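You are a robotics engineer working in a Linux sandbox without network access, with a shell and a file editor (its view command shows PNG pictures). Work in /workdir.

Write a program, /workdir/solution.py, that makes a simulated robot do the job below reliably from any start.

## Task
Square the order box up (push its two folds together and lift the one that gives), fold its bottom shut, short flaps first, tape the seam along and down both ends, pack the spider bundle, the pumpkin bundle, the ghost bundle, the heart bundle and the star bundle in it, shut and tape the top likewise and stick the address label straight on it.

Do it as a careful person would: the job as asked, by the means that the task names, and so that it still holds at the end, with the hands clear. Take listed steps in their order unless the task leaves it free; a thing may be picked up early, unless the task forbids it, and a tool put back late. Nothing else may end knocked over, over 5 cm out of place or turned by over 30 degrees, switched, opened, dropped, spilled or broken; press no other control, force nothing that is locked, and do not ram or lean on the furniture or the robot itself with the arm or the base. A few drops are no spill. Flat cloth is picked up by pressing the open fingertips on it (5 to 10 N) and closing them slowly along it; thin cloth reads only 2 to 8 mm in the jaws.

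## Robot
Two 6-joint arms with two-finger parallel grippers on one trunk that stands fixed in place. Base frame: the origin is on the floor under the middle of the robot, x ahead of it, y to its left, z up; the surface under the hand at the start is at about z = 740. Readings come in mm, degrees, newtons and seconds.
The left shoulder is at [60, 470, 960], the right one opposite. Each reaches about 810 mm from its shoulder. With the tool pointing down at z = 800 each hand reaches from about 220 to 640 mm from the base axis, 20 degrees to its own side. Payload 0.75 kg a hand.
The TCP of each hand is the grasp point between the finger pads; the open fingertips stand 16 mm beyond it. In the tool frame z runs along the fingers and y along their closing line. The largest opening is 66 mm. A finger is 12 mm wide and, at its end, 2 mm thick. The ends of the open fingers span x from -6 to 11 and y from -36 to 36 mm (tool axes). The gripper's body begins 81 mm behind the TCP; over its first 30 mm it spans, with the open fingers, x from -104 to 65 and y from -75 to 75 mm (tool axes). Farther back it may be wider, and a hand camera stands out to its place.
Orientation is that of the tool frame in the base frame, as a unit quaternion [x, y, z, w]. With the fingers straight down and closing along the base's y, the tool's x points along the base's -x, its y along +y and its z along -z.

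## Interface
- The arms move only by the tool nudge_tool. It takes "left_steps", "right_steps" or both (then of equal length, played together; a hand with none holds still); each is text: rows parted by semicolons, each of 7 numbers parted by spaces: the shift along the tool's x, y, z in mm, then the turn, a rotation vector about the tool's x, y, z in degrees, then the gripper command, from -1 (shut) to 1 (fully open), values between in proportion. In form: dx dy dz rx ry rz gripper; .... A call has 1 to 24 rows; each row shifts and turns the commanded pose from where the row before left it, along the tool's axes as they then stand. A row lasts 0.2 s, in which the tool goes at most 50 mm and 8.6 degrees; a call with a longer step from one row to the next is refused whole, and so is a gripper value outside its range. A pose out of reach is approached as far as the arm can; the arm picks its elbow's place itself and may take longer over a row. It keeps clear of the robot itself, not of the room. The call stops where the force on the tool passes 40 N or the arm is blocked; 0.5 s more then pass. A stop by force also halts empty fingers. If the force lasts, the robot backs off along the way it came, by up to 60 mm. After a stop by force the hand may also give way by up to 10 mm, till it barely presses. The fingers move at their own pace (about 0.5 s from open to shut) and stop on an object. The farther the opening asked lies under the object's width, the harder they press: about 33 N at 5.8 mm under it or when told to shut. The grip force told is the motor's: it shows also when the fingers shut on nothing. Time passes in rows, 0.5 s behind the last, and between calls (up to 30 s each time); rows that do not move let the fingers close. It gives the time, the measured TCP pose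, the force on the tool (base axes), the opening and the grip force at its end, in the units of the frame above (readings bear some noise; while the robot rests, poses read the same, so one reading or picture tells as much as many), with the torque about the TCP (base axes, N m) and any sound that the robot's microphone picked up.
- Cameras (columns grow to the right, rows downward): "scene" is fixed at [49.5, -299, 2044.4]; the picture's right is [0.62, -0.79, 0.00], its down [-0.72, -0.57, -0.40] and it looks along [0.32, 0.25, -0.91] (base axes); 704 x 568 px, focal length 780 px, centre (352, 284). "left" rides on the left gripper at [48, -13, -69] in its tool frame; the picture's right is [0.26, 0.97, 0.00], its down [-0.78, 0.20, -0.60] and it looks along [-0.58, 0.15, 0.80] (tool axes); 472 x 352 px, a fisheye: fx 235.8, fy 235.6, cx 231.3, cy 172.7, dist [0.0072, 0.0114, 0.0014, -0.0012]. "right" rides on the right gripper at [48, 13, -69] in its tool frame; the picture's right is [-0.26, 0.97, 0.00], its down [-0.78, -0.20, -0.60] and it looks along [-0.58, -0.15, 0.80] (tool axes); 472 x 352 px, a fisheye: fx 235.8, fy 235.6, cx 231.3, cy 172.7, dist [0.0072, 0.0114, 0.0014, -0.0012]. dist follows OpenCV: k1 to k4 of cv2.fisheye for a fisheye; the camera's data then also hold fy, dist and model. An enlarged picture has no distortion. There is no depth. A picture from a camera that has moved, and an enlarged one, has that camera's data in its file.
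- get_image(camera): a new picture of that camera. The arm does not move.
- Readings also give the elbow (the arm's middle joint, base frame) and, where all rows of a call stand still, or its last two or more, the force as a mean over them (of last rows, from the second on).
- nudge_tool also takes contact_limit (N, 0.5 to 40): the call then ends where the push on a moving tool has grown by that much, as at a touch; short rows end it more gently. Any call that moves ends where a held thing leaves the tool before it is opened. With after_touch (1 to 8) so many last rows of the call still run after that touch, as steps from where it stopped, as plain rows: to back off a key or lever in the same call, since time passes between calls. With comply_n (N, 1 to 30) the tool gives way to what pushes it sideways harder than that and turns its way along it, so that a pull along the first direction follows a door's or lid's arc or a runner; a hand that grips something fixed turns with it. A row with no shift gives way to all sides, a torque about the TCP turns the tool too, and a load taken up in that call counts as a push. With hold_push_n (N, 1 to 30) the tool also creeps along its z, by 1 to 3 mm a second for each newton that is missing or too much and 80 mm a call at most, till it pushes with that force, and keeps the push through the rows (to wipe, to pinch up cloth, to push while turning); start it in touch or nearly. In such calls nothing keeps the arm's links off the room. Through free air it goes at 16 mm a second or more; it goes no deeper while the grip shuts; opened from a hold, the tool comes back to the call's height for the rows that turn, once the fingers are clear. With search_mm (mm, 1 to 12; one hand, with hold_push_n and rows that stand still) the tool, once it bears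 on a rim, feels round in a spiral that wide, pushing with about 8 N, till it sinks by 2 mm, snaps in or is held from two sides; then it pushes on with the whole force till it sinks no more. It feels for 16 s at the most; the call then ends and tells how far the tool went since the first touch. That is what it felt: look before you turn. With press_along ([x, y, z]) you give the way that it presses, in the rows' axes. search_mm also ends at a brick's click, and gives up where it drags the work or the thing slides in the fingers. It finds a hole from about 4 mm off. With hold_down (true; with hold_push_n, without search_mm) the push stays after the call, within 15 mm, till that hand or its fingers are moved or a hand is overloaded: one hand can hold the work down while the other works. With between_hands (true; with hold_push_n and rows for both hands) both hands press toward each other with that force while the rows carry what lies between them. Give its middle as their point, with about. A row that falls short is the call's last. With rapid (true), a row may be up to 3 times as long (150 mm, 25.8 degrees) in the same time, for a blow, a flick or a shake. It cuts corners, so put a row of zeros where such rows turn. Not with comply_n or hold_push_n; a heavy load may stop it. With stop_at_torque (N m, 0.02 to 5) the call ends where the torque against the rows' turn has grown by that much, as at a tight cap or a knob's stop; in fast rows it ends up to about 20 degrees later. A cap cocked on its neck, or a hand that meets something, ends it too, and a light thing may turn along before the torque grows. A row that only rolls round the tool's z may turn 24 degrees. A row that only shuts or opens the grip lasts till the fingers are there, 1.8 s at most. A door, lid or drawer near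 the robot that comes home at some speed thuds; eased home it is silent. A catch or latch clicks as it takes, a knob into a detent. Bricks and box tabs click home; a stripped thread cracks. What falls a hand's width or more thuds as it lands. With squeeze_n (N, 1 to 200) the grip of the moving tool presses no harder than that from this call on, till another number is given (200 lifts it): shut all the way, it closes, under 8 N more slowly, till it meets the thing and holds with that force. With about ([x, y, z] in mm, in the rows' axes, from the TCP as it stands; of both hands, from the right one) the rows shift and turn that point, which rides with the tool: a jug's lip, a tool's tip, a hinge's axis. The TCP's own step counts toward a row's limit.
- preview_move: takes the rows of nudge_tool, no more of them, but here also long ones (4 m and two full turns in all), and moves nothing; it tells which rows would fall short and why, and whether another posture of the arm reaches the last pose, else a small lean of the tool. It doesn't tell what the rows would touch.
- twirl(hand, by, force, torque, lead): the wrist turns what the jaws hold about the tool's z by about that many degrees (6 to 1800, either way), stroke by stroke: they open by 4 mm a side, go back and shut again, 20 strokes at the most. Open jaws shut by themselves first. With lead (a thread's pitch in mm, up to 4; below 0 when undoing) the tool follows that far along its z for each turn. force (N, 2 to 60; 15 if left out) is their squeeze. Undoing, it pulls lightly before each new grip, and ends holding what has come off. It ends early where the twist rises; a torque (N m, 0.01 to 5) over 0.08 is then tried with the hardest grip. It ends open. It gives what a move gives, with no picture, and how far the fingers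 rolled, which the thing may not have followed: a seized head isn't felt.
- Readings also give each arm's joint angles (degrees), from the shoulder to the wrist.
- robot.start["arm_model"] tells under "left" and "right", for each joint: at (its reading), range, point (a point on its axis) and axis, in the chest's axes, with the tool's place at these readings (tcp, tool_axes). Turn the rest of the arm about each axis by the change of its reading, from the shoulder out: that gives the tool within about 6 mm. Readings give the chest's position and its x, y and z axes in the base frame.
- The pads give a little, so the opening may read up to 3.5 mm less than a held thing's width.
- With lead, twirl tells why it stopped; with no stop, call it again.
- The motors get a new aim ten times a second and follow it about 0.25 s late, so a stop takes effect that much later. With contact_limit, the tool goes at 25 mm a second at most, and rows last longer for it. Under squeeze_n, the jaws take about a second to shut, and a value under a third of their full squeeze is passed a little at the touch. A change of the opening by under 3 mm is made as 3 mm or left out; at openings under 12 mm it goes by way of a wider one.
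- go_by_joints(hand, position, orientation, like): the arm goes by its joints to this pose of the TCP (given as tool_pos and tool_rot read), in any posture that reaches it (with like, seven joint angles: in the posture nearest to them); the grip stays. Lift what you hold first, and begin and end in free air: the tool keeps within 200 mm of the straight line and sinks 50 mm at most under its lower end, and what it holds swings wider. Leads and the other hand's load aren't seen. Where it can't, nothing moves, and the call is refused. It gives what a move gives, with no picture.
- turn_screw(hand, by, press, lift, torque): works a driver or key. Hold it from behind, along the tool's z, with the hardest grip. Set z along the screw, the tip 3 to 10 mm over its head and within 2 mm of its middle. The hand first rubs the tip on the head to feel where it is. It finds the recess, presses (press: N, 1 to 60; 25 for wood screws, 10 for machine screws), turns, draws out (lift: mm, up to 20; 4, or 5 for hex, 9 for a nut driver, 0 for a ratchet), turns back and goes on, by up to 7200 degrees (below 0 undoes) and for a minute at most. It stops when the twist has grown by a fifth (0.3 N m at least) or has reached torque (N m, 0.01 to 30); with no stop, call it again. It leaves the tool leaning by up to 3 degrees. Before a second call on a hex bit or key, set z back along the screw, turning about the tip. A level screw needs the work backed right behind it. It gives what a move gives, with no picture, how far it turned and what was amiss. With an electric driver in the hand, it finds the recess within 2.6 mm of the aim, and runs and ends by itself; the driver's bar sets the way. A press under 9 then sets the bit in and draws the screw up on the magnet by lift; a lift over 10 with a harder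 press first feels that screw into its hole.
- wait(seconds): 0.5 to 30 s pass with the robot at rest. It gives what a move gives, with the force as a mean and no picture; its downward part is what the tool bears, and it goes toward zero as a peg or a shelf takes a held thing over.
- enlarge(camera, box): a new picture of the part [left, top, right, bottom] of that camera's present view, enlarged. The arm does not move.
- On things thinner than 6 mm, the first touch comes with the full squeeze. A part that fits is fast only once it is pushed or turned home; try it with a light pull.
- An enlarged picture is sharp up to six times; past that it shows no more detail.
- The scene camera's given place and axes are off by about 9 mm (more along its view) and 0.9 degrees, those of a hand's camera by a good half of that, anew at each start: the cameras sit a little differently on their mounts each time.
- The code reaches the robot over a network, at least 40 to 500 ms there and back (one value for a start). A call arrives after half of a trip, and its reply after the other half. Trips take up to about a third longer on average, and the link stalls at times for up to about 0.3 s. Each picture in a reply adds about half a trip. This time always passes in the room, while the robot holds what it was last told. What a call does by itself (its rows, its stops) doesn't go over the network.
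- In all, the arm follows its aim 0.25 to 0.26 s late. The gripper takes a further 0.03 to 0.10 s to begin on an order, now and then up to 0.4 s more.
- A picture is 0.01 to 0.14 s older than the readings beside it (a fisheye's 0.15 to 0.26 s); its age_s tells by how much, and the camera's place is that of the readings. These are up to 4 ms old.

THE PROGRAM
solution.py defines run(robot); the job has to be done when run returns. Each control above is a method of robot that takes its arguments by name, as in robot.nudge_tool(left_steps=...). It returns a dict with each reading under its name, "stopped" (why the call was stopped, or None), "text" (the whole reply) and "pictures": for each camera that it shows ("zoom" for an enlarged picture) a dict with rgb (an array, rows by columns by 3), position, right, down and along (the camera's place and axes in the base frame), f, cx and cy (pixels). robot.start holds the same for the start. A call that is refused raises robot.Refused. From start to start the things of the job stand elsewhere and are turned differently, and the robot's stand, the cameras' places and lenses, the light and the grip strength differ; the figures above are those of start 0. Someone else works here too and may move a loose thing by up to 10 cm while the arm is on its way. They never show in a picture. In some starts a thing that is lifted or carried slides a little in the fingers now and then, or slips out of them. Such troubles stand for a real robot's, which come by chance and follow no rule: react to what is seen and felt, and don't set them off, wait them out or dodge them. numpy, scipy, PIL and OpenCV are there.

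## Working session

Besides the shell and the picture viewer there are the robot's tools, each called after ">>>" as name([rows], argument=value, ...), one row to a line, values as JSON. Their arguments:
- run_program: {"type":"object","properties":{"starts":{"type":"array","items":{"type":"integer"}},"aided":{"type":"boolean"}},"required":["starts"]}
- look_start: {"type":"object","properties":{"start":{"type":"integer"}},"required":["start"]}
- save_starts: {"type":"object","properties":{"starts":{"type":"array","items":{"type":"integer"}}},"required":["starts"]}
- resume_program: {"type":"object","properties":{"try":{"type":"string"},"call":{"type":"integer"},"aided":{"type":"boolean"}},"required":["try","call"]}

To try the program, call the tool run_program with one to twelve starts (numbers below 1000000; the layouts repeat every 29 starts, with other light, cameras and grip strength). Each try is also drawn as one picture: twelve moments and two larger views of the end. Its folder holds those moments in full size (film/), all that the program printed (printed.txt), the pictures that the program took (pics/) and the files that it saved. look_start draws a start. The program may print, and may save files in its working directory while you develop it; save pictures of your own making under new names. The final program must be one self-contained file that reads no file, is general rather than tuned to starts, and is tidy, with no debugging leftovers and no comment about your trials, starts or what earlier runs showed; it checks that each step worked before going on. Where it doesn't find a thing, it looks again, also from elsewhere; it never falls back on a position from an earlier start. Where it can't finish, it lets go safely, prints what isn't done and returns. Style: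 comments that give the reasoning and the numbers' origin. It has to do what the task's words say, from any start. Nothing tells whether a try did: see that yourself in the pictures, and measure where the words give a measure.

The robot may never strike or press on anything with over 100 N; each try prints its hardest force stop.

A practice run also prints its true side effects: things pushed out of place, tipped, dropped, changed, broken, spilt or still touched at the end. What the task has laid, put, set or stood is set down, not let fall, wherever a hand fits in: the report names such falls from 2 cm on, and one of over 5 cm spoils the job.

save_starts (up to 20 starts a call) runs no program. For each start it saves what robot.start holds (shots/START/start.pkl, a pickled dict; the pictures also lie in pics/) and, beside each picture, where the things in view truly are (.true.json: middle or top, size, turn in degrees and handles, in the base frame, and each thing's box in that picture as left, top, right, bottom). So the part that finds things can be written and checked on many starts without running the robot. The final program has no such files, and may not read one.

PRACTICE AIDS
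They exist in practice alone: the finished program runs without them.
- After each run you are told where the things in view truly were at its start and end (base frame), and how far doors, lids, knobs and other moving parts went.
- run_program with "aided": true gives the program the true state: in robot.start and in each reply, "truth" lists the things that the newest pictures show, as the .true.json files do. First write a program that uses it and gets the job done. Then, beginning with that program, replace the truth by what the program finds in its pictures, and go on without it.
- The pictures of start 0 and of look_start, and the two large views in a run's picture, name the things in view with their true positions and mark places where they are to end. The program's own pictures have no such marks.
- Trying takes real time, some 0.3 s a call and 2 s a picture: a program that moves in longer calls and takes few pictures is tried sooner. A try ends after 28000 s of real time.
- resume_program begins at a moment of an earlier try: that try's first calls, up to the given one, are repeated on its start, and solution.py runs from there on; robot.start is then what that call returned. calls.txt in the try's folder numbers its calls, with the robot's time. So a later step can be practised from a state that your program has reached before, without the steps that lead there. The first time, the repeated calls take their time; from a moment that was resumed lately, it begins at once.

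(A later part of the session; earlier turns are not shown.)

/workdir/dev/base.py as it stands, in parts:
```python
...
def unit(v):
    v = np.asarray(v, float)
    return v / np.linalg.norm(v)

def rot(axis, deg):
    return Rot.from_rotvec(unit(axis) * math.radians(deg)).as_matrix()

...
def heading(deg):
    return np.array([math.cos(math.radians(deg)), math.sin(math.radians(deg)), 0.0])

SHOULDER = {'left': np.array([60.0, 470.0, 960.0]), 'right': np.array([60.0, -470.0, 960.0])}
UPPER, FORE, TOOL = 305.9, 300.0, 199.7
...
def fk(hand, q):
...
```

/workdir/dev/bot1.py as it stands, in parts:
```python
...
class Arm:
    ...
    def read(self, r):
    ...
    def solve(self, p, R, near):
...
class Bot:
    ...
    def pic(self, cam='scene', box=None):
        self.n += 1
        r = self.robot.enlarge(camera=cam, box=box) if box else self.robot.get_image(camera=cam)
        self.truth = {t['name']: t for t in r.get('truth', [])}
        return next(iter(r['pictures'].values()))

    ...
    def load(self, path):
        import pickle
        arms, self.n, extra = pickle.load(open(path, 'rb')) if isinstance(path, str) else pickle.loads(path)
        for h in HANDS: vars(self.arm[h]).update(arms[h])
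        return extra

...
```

View /workdir/v/a.png

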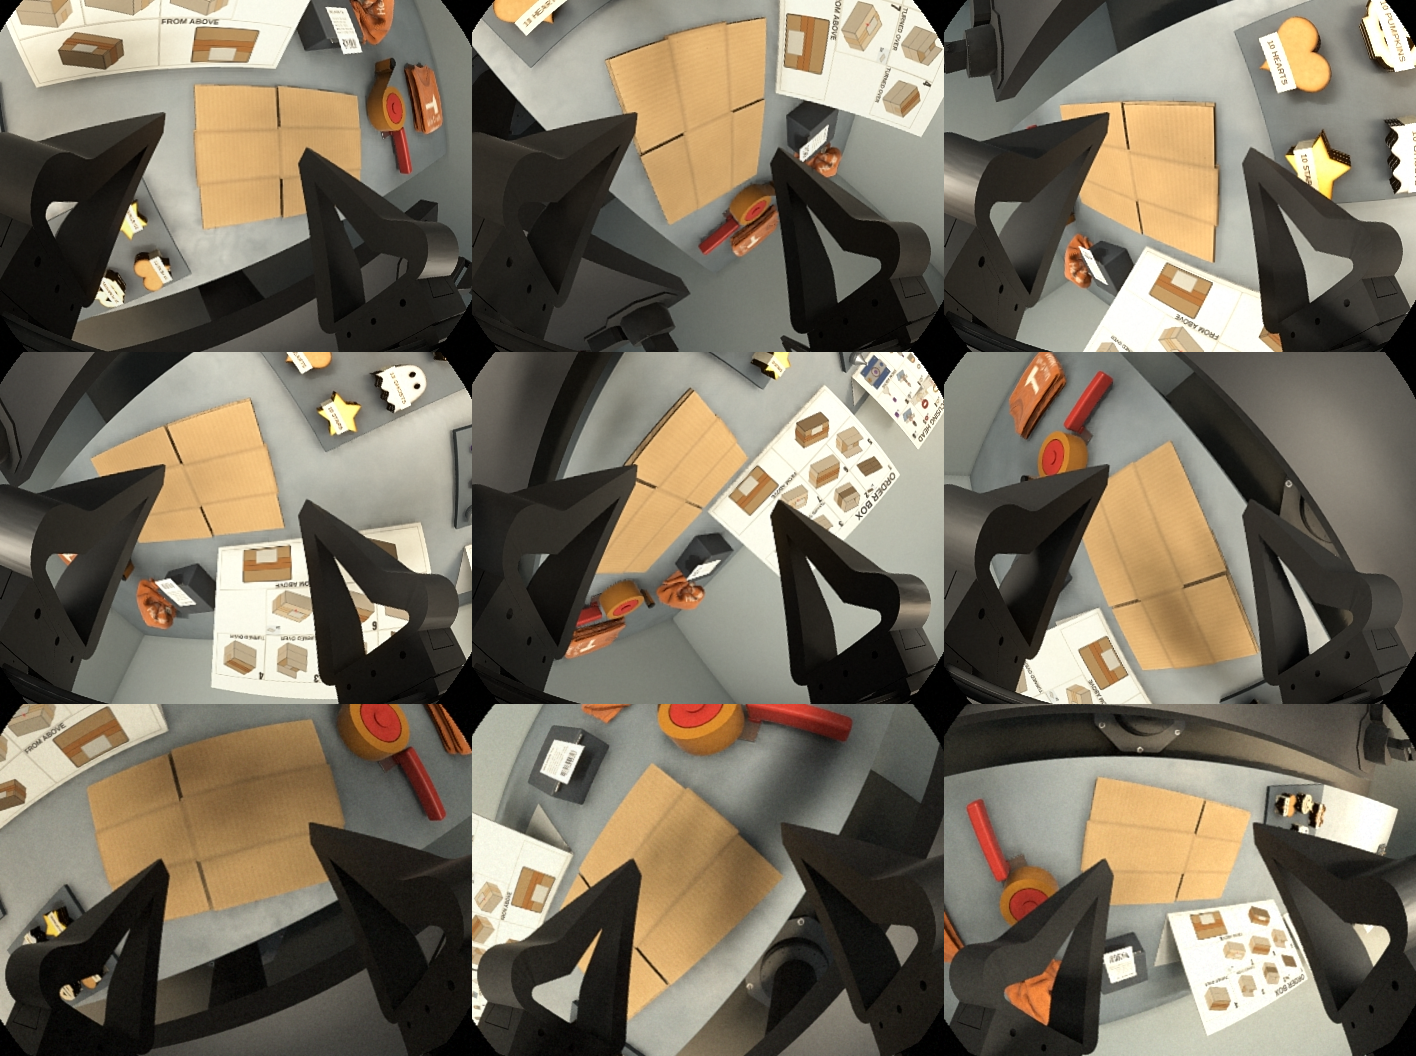

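```bash
cd /workdir; mkdir -p src; cat > dev/fit0.py <<'E'
import sys,pickle,math,numpy as np,cv2
sys.path.insert(0,'/workdir/dev')
from base import *
def turn(v): return cv2.Rodrigues(np.radians(np.asarray(v,float)))[0]
class Camera:
    def __init__(s,pic):
        s.rgb=pic['rgb']; s.p=np.array(pic['position'],float)
        u,_,v=np.linalg.svd(np.column_stack([pic['right'],pic['down'],pic['along']])); s.R=u@v
        s.f=np.array([pic['f'],pic.get('fy',pic['f'])]); s.c=np.array([pic['cx'],pic['cy']]); s.k=pic.get('dist') if pic.get('model')=='fisheye' else None
        im=cv2.GaussianBlur(s.rgb.astype(np.float32),(0,0),0.7)
        s.warm=im[...,0]-im[...,2]; s.hue=np.log((im[...,0]+8)/(im[...,2]+8)); s.grey=im.mean(2)
    def px(s,P,pose=None):
        p,R=pose or (s.p,s.R); d=(P-p)@R
        if s.k is None: return s.c+s.f*d[...,:2]/np.maximum(d[...,2:],1)
        r=np.linalg.norm(d[...,:2],axis=-1,keepdims=True)+1e-9; t=np.arctan2(r,d[...,2:])
        return s.c+s.f*d[...,:2]/r*t*np.polyval([*s.k[::-1],1],t*t)
    def rays(s,px,pose=None):
        R=(pose or (s.p,s.R))[1]; a=(px-s.c)/s.f
        if s.k is None: d=np.concatenate([a,np.ones_like(a[...,:1])],-1); return d/np.linalg.norm(d,axis=-1,keepdims=True)@R.T
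        r=np.linalg.norm(a,axis=-1,keepdims=True)+1e-9; t=r=np.minimum(r,1.6)
        for _ in range(4): t=r/np.polyval([*s.k[::-1],1],t*t)
        return np.concatenate([a/np.linalg.norm(a,axis=-1,keepdims=True)*np.sin(t),np.cos(t)],-1)@R.T
def at(im,px):
    px=px.astype(np.float32); return cv2.remap(im,px[...,0],px[...,1],cv2.INTER_LINEAR,borderValue=np.nan)
def panels(c,R,shear,upper,lower):
    d=heading(shear); out=[]
    for k,(f,t,L) in enumerate(((-75*d,X,110),(110*X,d,75),(75*d,-X,110),(-110*X,-d,75))):
        m=np.cross(t,Z); f=f+1.75*m; hz=46.5 if L>100 else 42.75
        out.append((f,np.column_stack([t,m,Z]),(L+1,1.75,hz-0.5)))
        for s,a in ((1,upper[k]),(-1,lower[k])):
            a=math.radians(a); g=s*Z*math.cos(a)-m*math.sin(a)
            out.append((f+s*hz*Z+37.2*g,np.column_stack([t,np.cross(g,t),g]),(L-2,1.75,37.2)))
    C,A,H=(np.array(v,float) for v in zip(*out))
    return c+C@R.T,R@A,H
def hit(solids,o,d):
    C,A,H=solids; lo=np.einsum('kj,kji->ki',o-C,A)[:,None]; ld=d.reshape(-1,3)@A
    with np.errstate(divide='ignore',invalid='ignore'): t1,t2=(-H[:,None]-lo)/ld,(H[:,None]-lo)/ld
    near,far=np.minimum(t1,t2).max(2),np.maximum(t1,t2).min(2)
    return np.where((near<far)&(near>0),near,np.inf).min(0).reshape(d.shape[:-1])
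def rims(H,gap=9):
    k,loc,tan=[],[],[]
    for i,h in enumerate(H):
        for a in range(3):
            n=int(2*h[a]/gap)
            for sb in(-1,1):
                for sc in(-1,1):
                    q=np.zeros((n,3)); q[:,a]=(np.arange(n)+.5)/max(n,1)*2-1; q[:,(a+1)%3]=sb; q[:,(a+2)%3]=sc
                    loc.append(q); k+=[i]*n; tan+=[a]*n
    return np.array(k),np.vstack(loc),np.array(tan)
def place(solids,k,loc): return solids[0][k]+np.einsum('nij,nj->ni',solids[1][k],loc*solids[2][k])
FING=np.array([[x,y,z] for z,xs,ys in((17,(-7,7),(-1,4)),(-30,(-9,19),(-1,24)),(-48,(-10,26),(-1,42)),(-85,(-12,34),(-1,50))) for x in xs for y in ys],float)
def finger_mask(cam,p,R,w,grow=13):
    m=np.zeros(cam.rgb.shape[:2],np.uint8)
    for s in(-1,1):
        V=(FING+[0,w/2,0])*[1,s,1]; V=(V[:,None,None]+(V[None,:,None]-V[:,None,None])*np.linspace(0,1,6)[:,None]).reshape(-1,3)
        cv2.fillConvexPoly(m,cv2.convexHull(cam.px(p+V@R.T).round().astype(np.int32)),1)
    return cv2.dilate(m,np.ones((grow,grow),np.uint8))
def outline(cam,pose,solids,mask,reach,thr):
    k,loc,tan=rims(solids[2]); P=place(solids,k,loc); px=cam.px(P,pose)
    t=cam.px(P+solids[1][k,:,tan],pose)-px; n=t[:,::-1]*[1,-1]/(np.linalg.norm(t,axis=1,keepdims=True)+1e-9)
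    on=np.isfinite(hit(solids,pose[0],cam.rays(px[:,None]+np.array([-3,-.4,.4,4])[:,None]*n[:,None],pose)))
    on2=np.isfinite(hit(solids,pose[0],cam.rays(px[:,None]-np.array([-3,-.4,.4,4])[:,None]*n[:,None],pose)))
    a,b=(on==[1,1,0,0]).all(1),(on2==[1,1,0,0]).all(1); n[b]*=-1; ok=(a|b)&((P-pose[0])@pose[1][:,2]>20)
    k,loc,px,n=k[ok],loc[ok],px[ok],n[ok]
    s=np.arange(-reach-3,reach+3.1,0.5); line=px[:,None]+s[:,None]*n[:,None]
    free=at(1-mask.astype(np.float32),line); card=np.clip((at(cam.hue,line)-thr)/0.2+.5,0,1); warm=at(cam.warm,line)
    w=lambda v,a,b: sum(v[:,6+i:len(s)-6+i] for i in range(a,b+1))/(b-a+1)
    score=np.nan_to_num((w(card,-6,-2)-w(card,2,6))*(w(free,-6,6)>.99)); slope=np.nan_to_num(w(warm,-2,-1)-w(warm,1,2)); mid=s[6:-6]
    good=(score>0.5)*np.clip(slope,0,None); good=good/(good.max(1,keepdims=True)+1e-6)
    peak=(good>=np.roll(good,1,1))&(good>=np.roll(good,-1,1))&(good>0.4)
    j=np.where(peak,np.abs(mid),999).argmin(1); i=np.arange(len(j)); found=peak[i,j]&(j>0)&(j<len(mid)-1); j=np.clip(j,1,len(mid)-2)
    l,c,r=slope[i,j-1],slope[i,j],slope[i,j+1]; off=mid[j]+0.5*np.clip(0.5*(l-r)/np.minimum(l-2*c+r,-1e-3),-.5,.5)
    seen=np.nan_to_num(free[:,len(s)//2])>.99
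    return k[found],loc[found],(px+off[:,None]*n)[found],n[found],px[seen]
def fit(cam,model,x0,sigma,mask,reaches=(45,30,20,12,7,4,3),thr=0.3):
    x=np.array(x0,float)
    for reach in reaches:
        solids,pose=model(x); k,loc,target,n,seen=outline(cam,pose,solids,mask,reach,thr)
        def res(x):
            solids,pose=model(x); return ((cam.px(place(solids,k,loc),pose)-target)*n).sum(1)
        r=res(x); J=np.column_stack([(res(x+0.01*e)-r)/0.01 for e in np.eye(len(x))]); dx=np.zeros(len(x)); sc=reach/5
        for _ in range(6):
            w=1/(1+((r+J@dx)/sc)**2)/max(sc,1.5)**2
            Hs=J.T@(J*w[:,None])+np.diag(1/sigma**2); dx=-np.linalg.solve(Hs,J.T@(w*r)+(x-x0)/sigma**2)
        x+=dx
    r=r+J@dx
    return x,np.sqrt(np.diag(np.linalg.inv(Hs))),(np.abs(r)<1).sum(),len(seen),np.median(np.abs(r)),(target,seen)
def flat_truth(data):
    T={}
    for d in data: T.update(d['truth'])
    c=np.array(T['order box']['centre'],float); u=heading(T['order box']['yaw']); A,B=[],[]
    for n,uu,vv in(('order box',0,0),('order box inside',0,-40),('order box back wall',149.9,0),('order box left wall',-35,0),('order box right wall',185,0),('order box back bottom flap',149.9,-83.7),('order box back top flap',149.9,83.7),('order box front bottom flap',0,-83.7),('order box front top flap',0,83.7)):
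        if n in T: A.append([uu,vv,0]); B.append([*(T[n].get('centre') or T[n]['top'])[:2],0])
    A,B=np.array(A,float),np.array(B,float); R=Rot.align_vectors(np.vstack([B-B.mean(0),Z*99]),np.vstack([A-A.mean(0),Z*99]))[0].as_matrix()
    c=B.mean(0)-R@A.mean(0); u=R[:,0]
    return c+75*u+746.1*Z,np.column_stack([u,Z,np.cross(u,Z)])
if __name__=='__main__':
  out=[]
  for st in(2,5,12):
    data=pickle.load(open(f'/workdir/runs/039_start{st}/data.pkl','rb')); c,R=flat_truth(data); S=panels(c,R,2,[0]*4,[0]*4); ims=[]
    for d in data:
        cam=Camera(d['pic']); h=d['cam']; a=d['arm'].get(h)
        mask=finger_mask(cam,a['p'],a['R'],a['w']) if a else np.zeros(cam.rgb.shape[:2],np.uint8)
        x,sd,good,n,med,(tg,seen)=fit(cam,lambda x:(S,(cam.p+x[:3],turn(x[3:])@cam.R)),np.zeros(6),np.r_[15,15,15,4,4,4.],mask)
        if a:
            tip=x[:3]+(turn(x[3:])-np.eye(3))@(a['p']-cam.p); out.append(dict(st=st,h=h,q=a['q'],p=a['p'],R=a['R'],cp=cam.p,cR=cam.R,x=x,sd=sd,good=good,n=n))
            if st==2: print(h[0],a['q'].round().astype(int),'tip',tip,'rot',x[3:],'sd',sd,good,n,'%.2f'%med)
            im=cam.rgb.copy(); im[mask>0,2]=150
            for p in seen: cv2.circle(im,tuple(p.round().astype(int)),1,(255,0,0),-1)
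            for p in tg: cv2.circle(im,tuple(p.round().astype(int)),1,(0,255,0),-1)
            ims.append(im)
        else: print(st,'scene',x,sd,good,n,med)
    if st==2: cv2.imwrite('/workdir/v/a.png',np.vstack([np.hstack(ims[i:i+12:4]) for i in (0,17)])[...,::-1])
  pickle.dump(out,open('/workdir/dev/cal.pkl','wb'))
E
time python3 dev/fit0.py
```

```text
2 scene [ 4.1  1.2 15.9  0.2  0.4 -0.3] [6.2 8.7 4.  0.5 0.4 0.1] 215 215 0.22819556633603805
l [  44   26   66    0   53 -162] tip [2.4 3.4 5.8] rot [-0.5 -0.1  1.4] sd [8.8 2.  2.4 0.3 1.2 0.2] 148 148 0.18
l [  41   22   64    6   72 -125] tip [4.9 4.9 4. ] rot [ 0.4 -0.2  2. ] sd [7.6 3.3 3.  0.5 1.  0.2] 126 128 0.18
l [ 47  28  54   1  99 -76] tip [3.8 6.8 2.6] rot [ 0.1 -1.3  2.4] sd [6.2 3.  4.2 0.5 0.8 0.2] 154 155 0.11
l [ 60  14  98 -20  39 -54] tip [0.4 7.  6.1] rot [-1.   0.2  0.7] sd [2.2 1.3 3.2 0.3 0.4 0.1] 158 160 0.19
l [ 65  25  81 -32  54 -43] tip [-0.9  3.8  7.1] rot [-1.3 -0.2  0.7] sd [2.3 1.5 2.8 0.3 0.4 0.1] 190 192 0.22
l [ 69  13  95 -16  61 -28] tip [0.  5.9 7.2] rot [-1.  -0.9  1. ] sd [2.  1.9 4.4 0.4 0.4 0.2] 120 121 0.11
l [ 34  26  91  43  68 -21] tip [-6.1  5.  -3.9] rot [ 2.2 -1.2  1.7] sd [4.3 2.2 4.8 0.4 1.  0.3] 112 127 0.23
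l [ 52  13  94  11  59 -15] tip [-0.4  7.3  1.3] rot [ 0.1 -0.9  1.2] sd [3.2 1.7 8.  0.5 0.9 0.3] 77 78 0.09
l [ 46  -5 106  28  62  -3] tip [1.1 9.2 3.2] rot [0.8 0.2 1.4] sd [3.5 2.5 8.9 0.5 0.8 0.3] 109 111 0.07
l [45 26 62 15 87 -1] tip [-0.1  3.6  3.7] rot [ 0.9 -0.6  2.2] sd [8.6 3.3 6.9 0.6 1.4 0.2] 158 161 0.10
l [ 70  38  46 -13  99   3] tip [-1.8  1.4  7.2] rot [-0.6 -1.6  1.7] sd [2.9 4.4 6.3 0.6 0.7 0.3] 121 122 0.09
l [ 77  11 106 -47  61  13] tip [-5.5  3.2  6.7] rot [-1.9 -0.8 -0.1] sd [2.8 1.9 5.4 0.4 0.5 0.3] 86 87 0.08
l [ 87  32  74 -40  82  26] tip [-8.7  0.1  7.3] rot [-1.9 -1.6  0.3] sd [2.3 3.8 5.5 0.4 0.5 0.4] 96 96 0.07
l [67 31 63 11 62 64] tip [-1.5  2.7  8.7] rot [0.3 0.  1.6] sd [3.1 6.8 3.  0.7 0.5 0.5] 90 91 0.06
l [59 54 18 25 84 71] tip [4.3 0.2 9.8] rot [0.9 1.  2.4] sd [5.4 5.3 3.1 0.6 0.8 0.4] 122 125 0.11
l [68 41 48 21 56 92] tip [-1.4 -0.8  8.2] rot [0.6 0.3 1.9] sd [2.3 5.8 2.  0.7 0.4 0.3] 100 104 0.08
r [  40    7  110  -24   29 -138] tip [ 0.9 -5.5  1.6] rot [-0.9  0.9 -0.9] sd [7.5 3.9 1.6 0.6 1.2 0.2] 74 78 0.08
r [  41   -9  124  -35   31 -107] tip [-4.8 -7.4 -1. ] rot [-1.   0.3 -0.7] sd [7.6 4.1 1.3 0.6 1.2 0.2] 88 88 0.09
r [  55   12   92  -30   71 -104] tip [-5.1 -8.3 -1.1] rot [-0.6  1.2 -0.1] sd [7.2 5.1 1.8 0.7 1.1 0.3] 95 99 0.19
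r [ 61  25  70 -35  91 -77] tip [ 5.2 -3.8  2.6] rot [-1.2  3.9 -0.5] sd [4.2 4.6 1.  0.6 0.6 0.2] 117 123 0.12
r [ 33 -12 104 -21  94 -55] tip [ -3.2 -10.7  -5.1] rot [2.5 2.9 0.6] sd [5.8 2.7 4.6 0.5 0.8 0.2] 167 168 0.18
r [ 61  -7 132 -47  65 -45] tip [-3.3 -9.5 -4.1] rot [-1.3  1.7 -1.2] sd [7.8 3.9 7.2 0.8 1.7 0.1] 212 218 0.21
r [ -4 -26 122  32 101 -37] tip [-0.2 -9.   0.2] rot [ 4.4 -0.1  1. ] sd [3.8 3.  7.4 0.5 0.7 0.2] 145 146 0.12
r [-29 -14 123  37 104 -28] tip [ 0.3 -6.8  3.3] rot [ 4.  -1.8 -0. ] sd [3.6 2.1 4.1 0.3 0.6 0.2] 190 193 0.13
r [ 10 -20 112  25  91 -10] tip [-1.2 -7.7  2.6] rot [3.9 0.8 1.2] sd [6.8 3.1 6.3 0.4 1.1 0.2] 163 164 0.12
r [ 25 -18 142  60  31  28] tip [-0.1 -1.9  6.1] rot [ 1.6 -0.1 -0.3] sd [2.2 2.4 2.4 0.3 0.5 0.2] 147 148 0.12
r [39 23 70 13 99 29] tip [-3.9 -5.7  4.7] rot [2.4 1.6 0.9] sd [9.1 4.6 4.1 0.7 1.4 0.2] 126 133 0.11
r [25 28 82 31 76 74] tip [-4.6  0.5  8.9] rot [ 1.9 -0.9  0.2] sd [3.7 3.8 0.6 0.5 0.7 0.2] 86 90 0.23
r [ 5 24 72 44 98 80] tip [-3.3 -5.3  8.9] rot [ 3.  -1.5  0.1] sd [4.  4.  2.9 0.6 0.6 0.1] 185 187 0.18
r [ 47   2 111  -5  40 114] tip [ 2.3 -2.4  4. ] rot [ 0.2  1.9 -0.1] sd [5.2 3.5 3.3 0.4 0.9 0.3] 121 125 0.17
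r [ 46  27  54   3  93 122] tip [1.6 4.5 3. ] rot [-0.1  1.6  1.4] sd [5.9 3.9 1.9 0.5 0.8 0.2] 131 135 0.25
r [-21 -11 140  57  51 140] tip [ 4.1 -5.9  4.8] rot [ 1.  -1.1  0.2] sd [3.6 1.4 1.9 0.3 0.6 0.2] 125 134 0.17
5 scene [11.  -1.7 -6.8  0.1  0.2  0.9] [8.5 9.2 3.6 0.5 0.5 0.2] 178 189 0.17693616072732696
12 scene [ -7.5 -11.9  12.4  -0.3  -0.4   0.2] [10.3 12.   6.6  0.9  0.8  0.3] 66 178 0.1961878779660079
real	0m14.369s
user	0m14.058s
sys	0m0.183s
```

View /workdir/v/a.png

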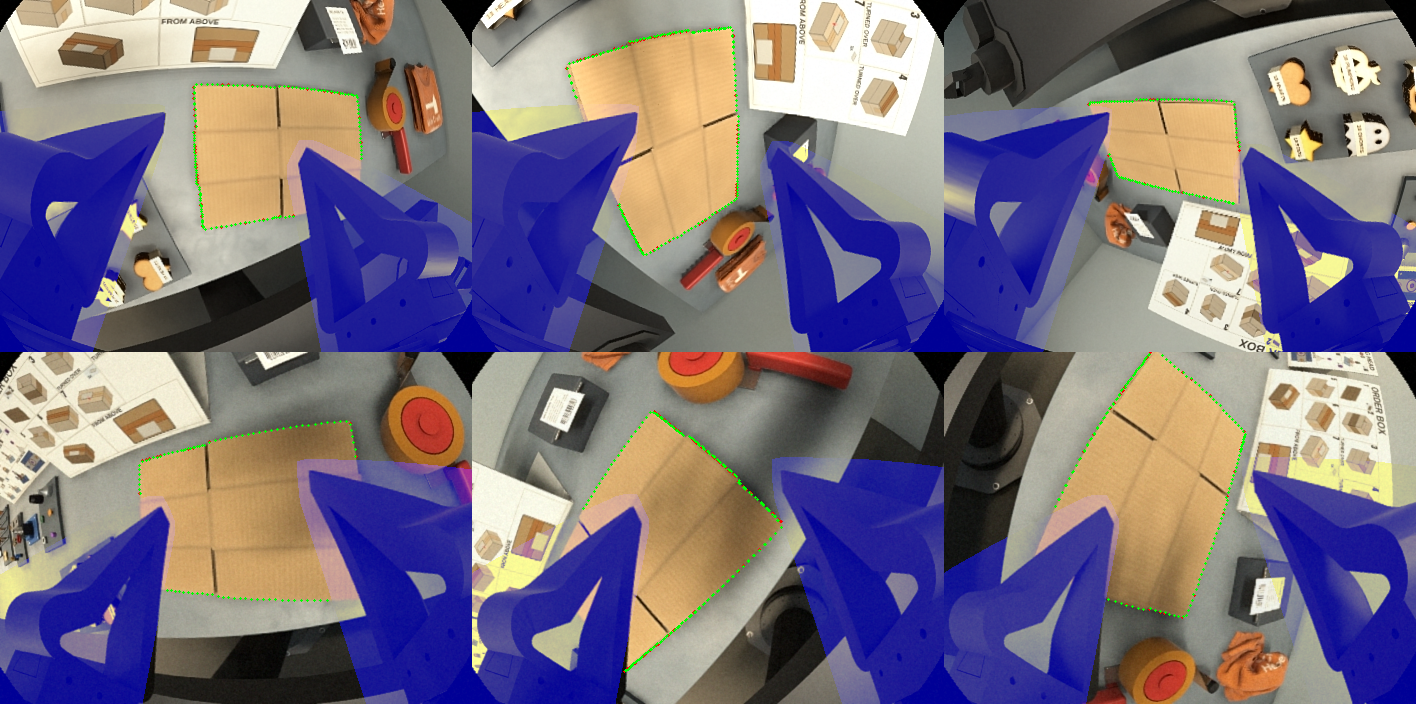

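```bash
cd /workdir; sed -i 's/return x,np.sqrt(np.diag(np.linalg.inv(Hs))),(np.abs(r)<1).sum(),len(seen),np.median(np.abs(r)),(target,seen)/fit.H=Hs-np.diag(1\/sigma**2); fit.g=(x-x0)\/sigma**2\n    return x,np.sqrt(np.diag(np.linalg.inv(Hs))),(np.abs(r)<1).sum(),len(seen),np.median(np.abs(r)),(target,seen)/; s/good=good,n=n))/good=good,n=n,H=fit.H,g=fit.g))/' dev/fit0.py; python3 dev/fit0.py >/dev/null; cat > dev/cal1.py <<'E'
from fit0 import *
from scipy.optimize import least_squares
D=[d for d in pickle.load(open('/workdir/dev/cal.pkl','rb')) if d['good']>0.85*d['n'] and d['n']>60]
print(len(D))
def chain(h,q):
    s=-1 if h=='left' else 1
    A=rot(Z,s*q[0]); B=A@rot(Y,q[1]); el=SHOULDER[h]+B@[60,0,300.]; C=B@rot(Y,q[2]-90); wr=el+C@[FORE,0,0]; E=C@rot(X,s*q[3]); F=E@rot(Y,q[4]); p,R,_,_=fk(h,q)
    ax=np.array([s*Z,A[:,1],A[:,1],s*C[:,0],E[:,1],s*F[:,0]]); pt=np.array([SHOULDER[h],SHOULDER[h],el,wr,wr,wr])
    ms=[(0.8,(SHOULDER[h]+2*el)/3,1),(0.73,el+0.6*(wr-el),2),(0.75,wr+R@[-8,0,85],5)]
    tau=np.array([sum(ax[i]@np.cross((c-pt[i])/1000,-9.81*m*Z) for m,c,k in ms if k>=i) for i in range(6)])
    return ax,pt,tau
for d in D:
    ax,pt,tau=chain(d['h'],d['q']); d['tau']=tau
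    d['Jq']=np.vstack([np.radians(np.cross(ax,d['cp']-pt)).T,ax.T]); d['Jm']=np.block([[d['R'],np.zeros((3,3))],[np.zeros((3,3)),d['R']]])
    C=np.linalg.inv(d['H']*9+np.eye(6)*1e-4); d['z']=d['x']+np.linalg.solve(d['H']+1e-4*np.eye(6),d['g']); d['C']=C
    lev=d['p']-d['cp']; d['T']=np.hstack([np.eye(3),np.radians(np.cross(np.eye(3),lev)).T])
keys=sorted({(d['st'],d['h']) for d in D})
def run(feat,nf,tag,noise=0.15,show=False):
    n=len(keys)*12+nf; Hs=np.diag(np.r_[np.tile(1/np.r_[[1.5]*6,[4]*3,[0.5]*3]**2,len(keys)),[1e-2]*nf]); g=np.zeros(n); rows=[]
    for d in D:
        i=keys.index((d['st'],d['h']))*12; J=np.zeros((6,n)); J[:,i:i+6]=d['Jq']; J[:,i+6:i+12]=d['Jm']
        if nf: J[:,-nf:]=feat(d)
        W=np.linalg.inv(d['C']+noise**2*d['Jq']@d['Jq'].T+np.diag([.5,.5,.5,.003,.003,.003])); Hs+=J.T@W@J; g+=J.T@W@d['z']; rows.append((J,W))
    x=np.linalg.solve(Hs,g); r=np.array([d['z']-J@x for d,(J,W) in zip(D,rows)]); chi=np.mean([a@W@a for a,(J,W) in zip(r,rows)])/6
    tip=np.array([d['T']@a for d,a in zip(D,r)])
    print(tag,'chi2 %.2f'%chi,'tip med',np.median(np.abs(tip),0)*1.48,'rot',np.median(np.abs(r[:,3:]),0)*14.8,'/10; shared',x[len(keys)*12:]*10,'+-',np.sqrt(np.diag(np.linalg.inv(Hs)))[len(keys)*12:]*10,'/10')
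    if show:
        for k,v in zip(keys,x[:len(keys)*12].reshape(-1,12)): print('   ',k,v[:6],v[6:9],v[9:])
print('raw tip',np.sqrt(np.mean([(d['T']@d['x'])**2 for d in D],0)),'rot',np.sqrt(np.mean([d['x'][3:]**2 for d in D],0)))
print('tau',np.min([d['tau'] for d in D],0),np.max([d['tau'] for d in D],0))
run(None,0,'offsets',show=True)
run(lambda d:(d['Jq']*d['tau'])[:,1:],5,'+flex',show=True)
run(lambda d:(d['Jq']*np.tanh(d['tau']/0.1))[:,1:],5,'+play')
run(lambda d:np.hstack([(d['Jq']*d['tau'])[:,1:],(d['Jq']*np.tanh(d['tau']/0.1))[:,1:]]),10,'+both',show=True)
E
cd dev; python3 cal1.py
```

```text
96
raw tip [6.  5.5 6.6] rot [2.  1.4 1.6]
tau [ 0.   0.5  2.8 -0.4 -0.3 -0. ] [0.  9.1 3.9 0.4 0.4 0. ]
offsets chi2 2.85 tip med [2.9 1.9 2.9] rot [4.5 5.8 2.8] /10; shared [] +- [] /10
    (2, 'left') [ 0.2  0.   0.4 -1.1 -0.9  1.9] [ 5.3 -1.7 -7.6] [-0.1 -0.2 -0.2]
    (2, 'right') [-1.5  0.3 -0.   2.4  0.8 -2.6] [ 5.7 -3.6 -3.2] [-0.5 -0.3 -0.2]
    (5, 'left') [-1.1  1.2 -1.1  0.8  2.1 -0.8] [-2.1  3.6 -3.1] [0.  0.  0.1]
    (5, 'right') [ 0.4  0.3 -0.4 -3.9  1.8 -0.3] [-1.1 -0.7 12.1] [ 0.4 -0.1 -0.1]
    (12, 'left') [-0.2 -0.4  0.3  1.7 -1.4  0.5] [-2.9  1.3  2.8] [-0.7 -0.4 -0.1]
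    (12, 'right') [-0.1  0.5 -0.4 -0.5  0.8  1.6] [-2.8  3.2  1.7] [-0.1  0.   0.1]
+flex chi2 2.77 tip med [3.1 1.9 2.9] rot [4.7 5.5 2.8] /10; shared [ -0.7  -0.5   3.    0.  -23.3] +- [ 0.1  1.   1.   1.8 11.2] /10
    (2, 'left') [ 0.2  0.5  0.7 -1.1 -0.9  1.9] [ 5.2 -1.6 -7.4] [-0.2 -0.2 -0.2]
    (2, 'right') [-1.5  0.7  0.1  2.5  0.8 -2.6] [ 6.  -3.4 -3.1] [-0.5 -0.3 -0.2]
    (5, 'left') [-1.1  1.6 -1.   0.8  2.1 -0.8] [-2.   3.7 -3.2] [0.  0.  0.1]
    (5, 'right') [ 0.4  0.5 -0.3 -3.8  1.8 -0.3] [-0.9 -0.7 12.2] [ 0.4 -0.1 -0.1]
    (12, 'left') [-0.2  0.1  0.5  1.7 -1.4  0.5] [-2.9  1.3  3.1] [-0.7 -0.4 -0.1]
    (12, 'right') [-0.1  0.9 -0.2 -0.4  0.8  1.6] [-2.5  3.3  1.7] [-0.1  0.   0.1]
+play chi2 2.82 tip med [3.  1.9 2.8] rot [4.1 5.8 2.7] /10; shared [ 2.7 -1.8  0.8 -0.2 -1.8] +- [6.1 6.1 0.3 0.4 1.2] /10
+both chi2 2.76 tip med [3.  2.  2.9] rot [4.8 5.3 2.8] /10; shared [-0.8 -0.4  4.2  5.6 -5.4  7.2 -0.4 -0.3 -1.4 -1.9] +- [ 0.1  1.2  2.7  4.4 98.5  6.2  7.3  0.7  1.  10.3] /10
    (2, 'left') [ 0.2 -0.2  0.7 -1.1 -0.9  1.9] [ 5.2 -1.6 -7.4] [-0.1 -0.2 -0.2]
    (2, 'right') [-1.5 -0.   0.1  2.5  0.7 -2.6] [ 6.  -3.4 -3.1] [-0.5 -0.3 -0.2]
    (5, 'left') [-1.1  0.9 -0.9  0.8  2.1 -0.8] [-2.   3.7 -3.3] [0.  0.  0.1]
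    (5, 'right') [ 0.4 -0.2 -0.3 -3.8  1.7 -0.3] [-0.9 -0.7 12.2] [ 0.4 -0.1 -0.1]
    (12, 'left') [-0.2 -0.6  0.6  1.7 -1.4  0.5] [-2.9  1.3  3.1] [-0.7 -0.4 -0.1]
    (12, 'right') [-0.1  0.2 -0.2 -0.4  0.8  1.6] [-2.6  3.3  1.6] [-0.1  0.   0.1]
```

```bash
cd /workdir/dev; cat > cal2.py <<'E'
exec(open('cal1.py').read().split('def run(')[0])
ALL=pickle.load(open('/workdir/dev/cal.pkl','rb'))
for d in D:
    i=[k for k,a in enumerate(ALL) if a['st']==d['st'] and a['h']==d['h'] and np.all(a['q']==d['q'])][0]
    prev=ALL[i-1]['q'] if i and ALL[i-1]['h']==d['h'] else d['q']; d['dir']=np.sign(d['q']-prev)
def run(own,sig,shared=None,ns=0,tag='',show=False,noise=0.15):
    m=12+len(sig); n=len(keys)*m+ns; Hs=np.diag(np.r_[np.tile(1/np.r_[[1.5]*6,[4]*3,[0.5]*3,sig]**2,len(keys)),[1e-3]*ns]); g=np.zeros(n); rows=[]
    for d in D:
        i=keys.index((d['st'],d['h']))*m; J=np.zeros((6,n)); J[:,i:i+6]=d['Jq']; J[:,i+6:i+12]=d['Jm']
        if own: J[:,i+12:i+m]=own(d)
        if ns: J[:,-ns:]=shared(d)
        W=np.linalg.inv(d['C']+noise**2*d['Jq']@d['Jq'].T+np.diag([.5,.5,.5,.003,.003,.003])); Hs+=J.T@W@J; g+=J.T@W@d['z']; rows.append((J,W))
    x=np.linalg.solve(Hs,g); r=np.array([d['z']-J@x for d,(J,W) in zip(D,rows)]); chi=np.mean([a@W@a for a,(J,W) in zip(r,rows)])/6
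    tip=np.array([d['T']@a for d,a in zip(D,r)])
    print(tag,'chi2 %.2f'%chi,'tip',np.median(np.abs(tip),0)*1.48,'rot',np.median(np.abs(r[:,3:]),0)*14.8,'/10; shared',x[len(keys)*m:]*10,'/10')
    if show:
        for k,v in zip(keys,x[:len(keys)*m].reshape(-1,m)): print('   ',k,v[:6],v[6:9],v[9:12],v[12:])
def base(d): return np.block([[np.eye(3),np.radians(np.cross(np.eye(3),d['cp']-SHOULDER[d['h']])).T],[np.zeros((3,3)),np.eye(3)]])
def links(d):
    _,_,el,wr=fk(d['h'],d['q']); return np.vstack([np.column_stack([unit(el-SHOULDER[d['h']]),unit(wr-el)]),np.zeros((3,2))])
MID=np.array([40,15,90,0,70,0])
run(None,[],tag='plain')
run(base,[5,5,5,.5,.5,.5],tag='base',show=True)
run(links,[4,4],tag='links')
run(lambda d:d['Jq']*(d['q']-MID)/57,[1]*6,tag='gain',show=True)
run(lambda d:d['Jq']*d['dir'],[.5]*6,tag='dir own')
run(None,[],lambda d:d['Jq']*d['dir'],6,tag='dir shared')
run(lambda d:np.hstack([d['Jq']*np.sin(np.radians(d['q'])),d['Jq']*np.cos(np.radians(d['q']))]),[1]*12,tag='ecc')
run(lambda d:np.hstack([d['Jq']*np.sin(np.radians(2*d['q'])),d['Jq']*np.cos(np.radians(2*d['q']))]),[1]*12,tag='ecc2')
run(lambda d:d['Jq']*d['tau'],[1,.2,.5,2,2,2],tag='flex own')
E
python3 cal2.py
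```

```text
96
plain chi2 2.85 tip [2.9 1.9 2.9] rot [4.5 5.8 2.8] /10; shared [] /10
base chi2 1.68 tip [2.6 1.6 1.7] rot [2.8 4.6 2.1] /10; shared [] /10
    (2, 'left') [ 0.6 -0.1  0.6 -1.7 -0.9  2.3] [ 5.2 -2.7 -8.1] [-0.1 -0.2 -0.3] [ 3.7  0.3  1.2 -0.2  0.5 -0.1]
    (2, 'right') [-0.9  0.5  0.1  1.8  0.8 -2.1] [ 5.9 -2.9 -3.5] [-0.7 -0.5 -0.2] [ 1.9 -1.7 -2.6  0.9 -0.1 -0.1]
    (5, 'left') [-0.2  0.3 -0.4 -0.2  2.   0.2] [-3.5  2.  -0.9] [ 0.1  0.1 -0. ] [ 6.5  1.2  3.4 -0.1  1.   0. ]
    (5, 'right') [ 0.4 -0.3  0.2 -4.2  1.9 -0.2] [0.9 0.  3.6] [ 0.3 -0.1 -0. ] [ 5.3  5.4 -8.3  0.5  0.2  0. ]
    (12, 'left') [-0.  -0.8 -0.5  0.5 -1.1  0.8] [-4.1  0.9  3.8] [-0.8 -0.2 -0.1] [-3.   2.3 -1.1 -0.1  1.5  0. ]
    (12, 'right') [-0.3 -0.2  0.1 -0.5  0.6  1.4] [-2.7  2.5  2.9] [-0.1 -0.   0.1] [ 0.3  2.8  2.6 -0.1  0.5 -0. ]
links chi2 2.59 tip [2.8 2.4 2.6] rot [4.4 5.7 2.6] /10; shared [] /10
gain chi2 2.54 tip [2.9 2.  2.3] rot [4.4 5.3 3. ] /10; shared [] /10
    (2, 'left') [ 0.1 -0.1  0.5 -1.1 -0.8  1.9] [ 4.9 -1.5 -6.5] [-0.2 -0.2 -0.2] [ 0.2 -0.1 -0.  -0.1 -0.1  0. ]
    (2, 'right') [-1.5  0.2  0.1  2.5  0.6 -2.6] [ 6.2 -3.3 -3.8] [-0.5 -0.3 -0.2] [-0.1 -0.8 -0.2  0.  -0.  -0.1]
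    (5, 'left') [-0.8  1.5 -1.2  0.8  1.8 -0.8] [-1.3  3.3 -5.6] [0.  0.1 0.1] [-0.7 -0.8 -0.3 -0.1  0.   0. ]
    (5, 'right') [ 0.3  0.3 -0.8 -3.7  1.5 -0.4] [-0.4 -0.9 10.7] [ 0.5 -0.  -0.1] [-0.6 -0.3  0.6 -0.  -0.1 -0. ]
    (12, 'left') [-0.2 -0.7  0.3  1.7 -1.4  0.4] [-2.8  1.2  4.9] [-0.7 -0.3 -0.1] [ 0.1 -0.4 -0.9 -0.7 -0.7 -0.1]
    (12, 'right') [-0.1  0.4 -0.1 -0.5  0.5  1.6] [-1.8  3.4  0.8] [-0.1  0.1  0.1] [-0.4 -0.9 -0.8 -0.2 -0.7 -0.1]
dir own chi2 2.49 tip [3.1 2.  2.8] rot [4.  4.4 2.9] /10; shared [] /10
dir shared chi2 2.63 tip [3.1 1.8 2.5] rot [4.  4.9 2.9] /10; shared [-0.9 -0.9 -0.8 -1.6 -1.7 -2.3] /10
ecc chi2 2.44 tip [2.6 2.  2.5] rot [4.1 5.5 3.2] /10; shared [] /10
ecc2 chi2 2.38 tip [2.5 2.1 2.4] rot [4.5 5.1 3.1] /10; shared [] /10
flex own chi2 2.63 tip [2.9 1.8 2.7] rot [4.5 5.3 3. ] /10; shared [] /10
```

```bash
cd /workdir
for f in runs/010_start2/solution.py runs/011_start2/solution.py; do sed -n '/^def main/,$p' $f | head -32; echo ---; done; for f in e2 t1 t4 t5; do cat dev/$f.py; echo ---; done; sed -n '/^def main/,$p' runs/028_start2/solution.py
```

```text
def main(robot):
    b=Bot(robot)
    c,u,v=box_truth(robot)
    def RLf(t): return rot(v,-t)@frame(-Z,y=-u)
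    def RRf(t): return rot(v,t)@frame(-Z,y=-u)
    RL,RR=RLf(30),RRf(26)
    L=c-110*u; Rr=c+260*u
    b.move(left=tip(L-15*u+90*Z,RL,-1),right=tip(Rr+15*u+90*Z,RR,-1)); b.show('above')
    b.move(left=tip(L-15*u+15*Z,RL),right=tip(Rr+15*u+15*Z,RR)); b.show('above')
    b.move(left=tip(L-15*u,RL,F=-8*Z),right=tip(Rr+15*u,RR,F=-8*Z),free=False,step=5); b.show('touch')
    zl=b.L.p[2]-b.L.aim[0][2]; zr=b.R.p[2]-b.R.aim[0][2]
    for hl,hr in ((1.3,6.5),(0.5,5),(2.5,8),(1.3,3.5)):
        L=c-110*u+(zl+hl)*Z; Rr=c+260*u+(zr+hr)*Z
        b.move(left=tip(L-12*u+5*Z,RL),right=tip(Rr+12*u+5*Z,RR),step=5)
        b.move(left=tip(L-7*u,RL),right=tip(Rr+7*u,RR),step=4); b.settle('left','right',tol=0.7)
        b.move(left=tip(L,RL,F=4*u),right=tip(Rr,RR,F=-4*u),step=3,free=False); b.show('contact')
        b.move(left=tip(L,RL,F=28*u),right=tip(Rr,RR,F=-28*u),step=3,free=False); b.show('load')
        b.pic('left',[150,40,380,200]); b.pic('right',[100,40,330,200]); 
        b.move(left=tip(L,RL,F=28*u),right=tip(Rr+25*Z,RR,F=-28*u),step=4,free=False); b.show('lift')
        b.pic('scene'); b.parts('%s %s'%(hl,hr))
        if b.truth.get('order box left wall',{'now':2})['now']>4: break
        b.move(left=tip(L,RL,F=4*u),right=tip(Rr,RR,F=-4*u),step=4,free=False)
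        b.move(left=tip(L-12*u+5*Z,RL),right=tip(Rr+12*u+5*Z,RR),step=5)
        b.pic('scene'); c,u,v=box_now(b)
---
def main(robot):
    b=Bot(robot); b.resume('010_start2',14)
    b.pic('scene'); c,u,v=box_now(b)
    RL=b.L.aim[1]; RR=b.R.aim[1]
    L=b.L.p+16*b.L.R[:,2]; 
    def arc(th): 
        t=math.radians(th); return c+(110+150*math.cos(t))*u+(3.5+150*math.sin(t))*Z
    for th in (20,30,45,60,70):
        t=math.radians(th)
        d=unit(arc(th)-L)
        b.move(left=tip(L,RL,F=5*u),right=tip(arc(th),RR,F=-5*d),step=6,free=False); b.show('arc %d'%th)
        b.pic('scene'); b.parts()
    b.move(right=(b.R.aim[0]+70*u+20*Z,RR),step=8)
    b.pic('scene'); b.parts()
    b.take(robot.wait(seconds=10))
    b.pic('scene'); b.parts()
---
def main(robot):
    b=Bot(robot); b.resume('011_start2',25)
    b.pic('scene'); c,u,v=box_now(b)
    RL=b.L.aim[1]; RR=b.R.aim[1]
    def arc(th,r=150): 
        t=math.radians(th); return c+(110+r*math.cos(t))*u+(3.5+r*math.sin(t))*Z
    print(b.R.p+16*b.R.R[:,2]-arc(75))
    b.move(right=tip(arc(78),RR,F=-10*Z-3*u),step=6,free=False); b.show('press','right')
    b.move(left=(b.L.aim[0]-30*u+30*Z,RL)); b.move(left=([380,230,950],RL))
    b.pic('scene'); b.parts()
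    for ths in ((85,90),(100,110,120),(130,140)):
        b.through(right=[tip(arc(th),RR,F=-8*Z-2*u) for th in ths],step=6,free=False); b.show('arc %d'%ths[-1],'right')
        b.pic('scene'); b.parts()
    for ths in ((130,120,110),(100,90)):
        b.through(right=[tip(arc(th),RR,F=-5*Z) for th in ths],step=6,free=False); b.show('arc %d'%ths[-1],'right')
        b.pic('scene'); b.parts()
    b.move(right=(b.R.aim[0]+10*u+30*Z,RR),step=8)
    b.pic('scene'); b.parts()
    b.take(robot.wait(seconds=10))
    b.pic('scene'); b.parts()
---
def main(robot):
    b=Bot(robot); b.resume('012_start2',44)
    c,R=look(b); u=unit(R[:,0]*[1,1,0]); v=np.cross(Z,u)
    def hold(c,u,a,depth=30,tilt=12,g=None):
        Q=rot(u,a); v=np.cross(Z,u)
        return tip(c+Q@(-(120-depth)*v+76.75*Z),Q@frame(rot(u,-tilt)@v,x=u),g)
    b.move(right=(b.R.p+80*Z,b.R.aim[1]))
    b.swing(right=hold(c+100*Z,u,0,-25,g=0.6))
    b.move(right=hold(c+10*Z,u,0,-20)); b.settle('right'); b.show('pre','right'); b.pic('right')
    b.move(right=hold(c,u,0),step=10); b.move(right=hold(c,u,0,g=-1),hold=4,free=False); b.show('grip','right'); look(b); b.pic('right')
    u1=heading(-52); c1=np.array([400,-125,860.])
    path=[]
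    for k in range(10):
        t=k/9; a=-90*t; uu=unit(u+(u1-u)*t)
        cc=c+(c1-c)*t; cc[2]=740+120*abs(math.sin(math.radians(a)))+78.5*math.cos(math.radians(a))+40
        path.append(hold(cc,uu,a,tilt=12-20*t))
    b.through(right=path[:1],step=8); b.show('lift','right'); look(b)
    b.through(right=path[1:5],step=12,turn=4); b.show('half','right'); look(b)
    b.through(right=path[5:],step=12,turn=4); b.show('turned','right'); look(b)
    b.move(right=hold(c1,u1,-90,tilt=-8),step=5,free=False); b.show('down','right'); look(b)
    b.move(right=hold(c1,u1,-90,tilt=-8,g=0.6),hold=3,free=False);  look(b)
    b.move(right=hold(c1-10*np.cross(Z,u1),u1,-90,-15,tilt=-10),step=10); b.show('off','right'); look(b)
---
def main(robot):
    b=Bot(robot); b.resume('022_start2',65)
    c,R=look(b)
    P={h:np.array(b.truth['order box %s bottom flap'%h]['pivot'],float) for h in HANDS}
    A={h:unit(b.truth['order box %s bottom flap'%h]['axis']) for h in HANDS}
    N={h:np.cross(A[h],Z) for h in HANDS}
    def pose(h,p,n,a,g=None,r=50,off=0,lean=0):
        T=math.radians(a); d=n*math.sin(T)+Z*math.cos(T); e=np.cross(Z,n)*(1 if h=='left' else -1)
        z=-d*math.cos(math.radians(lean))+e*math.sin(math.radians(lean))
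        return tip(p+r*d+off*e,frame(z,x=-e),g)
    b.move(right=(b.R.p+30*Z,b.R.aim[1]))
    b.swing(left=pose('left',P['left']+30*N['left'],N['left'],-15,0,r=110),right=pose('right',P['right'],N['right'],0,0,r=120))
    b.move(**{h:pose(h,P[h],N[h],0,0,r=85) for h in HANDS}); b.settle(*HANDS)
    b.move(**{h:pose(h,P[h],N[h],0,0) for h in HANDS},step=12); b.show('pre')
    b.move(**{h:pose(h,P[h],N[h],0,-1) for h in HANDS},hold=3,free=False); look(b)
    u=unit(P['right']-P['left']); N={'left':u,'right':-u}
    b.move(**{h:pose(h,P[h],N[h],0) for h in HANDS},free=False,turn=3); b.show('square'); look(b)
    for al,ar in ((-10,10),(-20,20),(-30,30),(-45,45)):
        b.move(left=pose('left',P['left'],u,al),right=pose('right',P['right'],-u,ar),free=False,turn=4); b.show('fold %d'%ar); print(b.L.torque*10,b.R.torque*10); look(b)
    b.move(left=pose('left',P['left'],u,-45,1),right=pose('right',P['right'],-u,45,1),free=False,hold=3); look(b)
    b.move(left=pose('left',P['left'],u,-20,r=110),right=pose('right',P['right'],-u,20,r=110),free=False,hold=3); look(b)
---
def main(robot):
    b=Bot(robot); b.resume('027_start2',109)
    c,R=look(b)
    P={h:np.array(b.truth['order box %s bottom flap'%h]['pivot'],float) for h in HANDS}
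    u=unit(P['right']-P['left']); e=np.cross(Z,u)
    f={'left':(P['left'],u),'right':(P['right'],-u)}
    def pose(a,lift=0,r=50,tilt=17,roll=18,k=1):
        out={}
        for h,(p,n) in f.items():
            A=math.radians(a); d=n*math.sin(A)+Z*math.cos(A); m=-n*math.cos(A)+Z*math.sin(A)
            z=unit(n*math.tan(math.radians(tilt))+e*math.tan(math.radians(roll))-Z)
            F=-m*k*min(16*(0.28*a+12),16*max(a-35,0))/r if lift==0 else NOF
            out[h]=tip(p+r*d+(5+lift)*m+28*e,frame(z,x=-e),-1,F=F)
        return out
    b.move(right=(b.R.p+40*Z,b.R.aim[1]),left=(b.L.p+40*Z,b.L.aim[1]))
    b.swing(**{h:(g[0]+50*Z,)+g[1:3] for h,g in pose(35,25).items()})
    b.move(**pose(35,15)); b.settle(*HANDS); b.show('pre')
    a0=40
    for a1 in (90,120,140):
        b.through(**both([pose(a,r=50-10*np.clip((a-60)/50,0,1)) for a in range(a0,a1+1,10)]),step=6,free=False); b.show('at %d'%a1); look(b); a0=a1
    b.through(**both([pose(a,r=40,lift=1) for a in range(130,50,-10)]),step=8,free=False); b.show('back'); look(b)
    b.move(**{h:(b.arm[h].aim[0]+60*Z,b.arm[h].aim[1]) for h in HANDS}); look(b)
---
def main(robot):
    b=Bot(robot); b.resume('027_start2',109)
    c,R=look(b)
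    P={h:np.array(b.truth['order box %s bottom flap'%h]['pivot'],float) for h in HANDS}
    u=unit(P['right']-P['left']); e=np.cross(Z,u)
    f={'left':(P['left'],u),'right':(P['right'],-u)}
    def pose(a,lift=0,r=50,tilt=17,roll=18,k=1):
        out={}
        for h,(p,n) in f.items():
            A=math.radians(a); d=n*math.sin(A)+Z*math.cos(A); m=-n*math.cos(A)+Z*math.sin(A)
            z=unit(n*math.tan(math.radians(tilt))+e*math.tan(math.radians(roll))-Z)
            F=-m*k*min(16*(0.28*a+12),16*max(a-35,0))/r if lift==0 else NOF
            out[h]=tip(p+r*d+(5+lift)*m+28*e,frame(z,x=-e),-1,F=F)
        return out
    b.move(right=(b.R.p+40*Z,b.R.aim[1]),left=(b.L.p+40*Z,b.L.aim[1]))
    b.swing(**{h:(g[0]+50*Z,)+g[1:3] for h,g in pose(35,25).items()})
    b.move(**pose(35,15)); b.settle(*HANDS); b.show('pre')
    a0=40
    for a1 in (90,120,140):
        b.through(**both([pose(a,r=50-10*np.clip((a-60)/50,0,1)) for a in range(a0,a1+1,10)]),step=6,free=False); b.show('at %d'%a1); look(b); a0=a1
    b.through(**both([pose(a,r=40,lift=1) for a in range(130,50,-10)]),step=8,free=False); b.show('back'); look(b)
    b.move(**{h:(b.arm[h].aim[0]+60*Z,b.arm[h].aim[1]) for h in HANDS}); look(b)
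```

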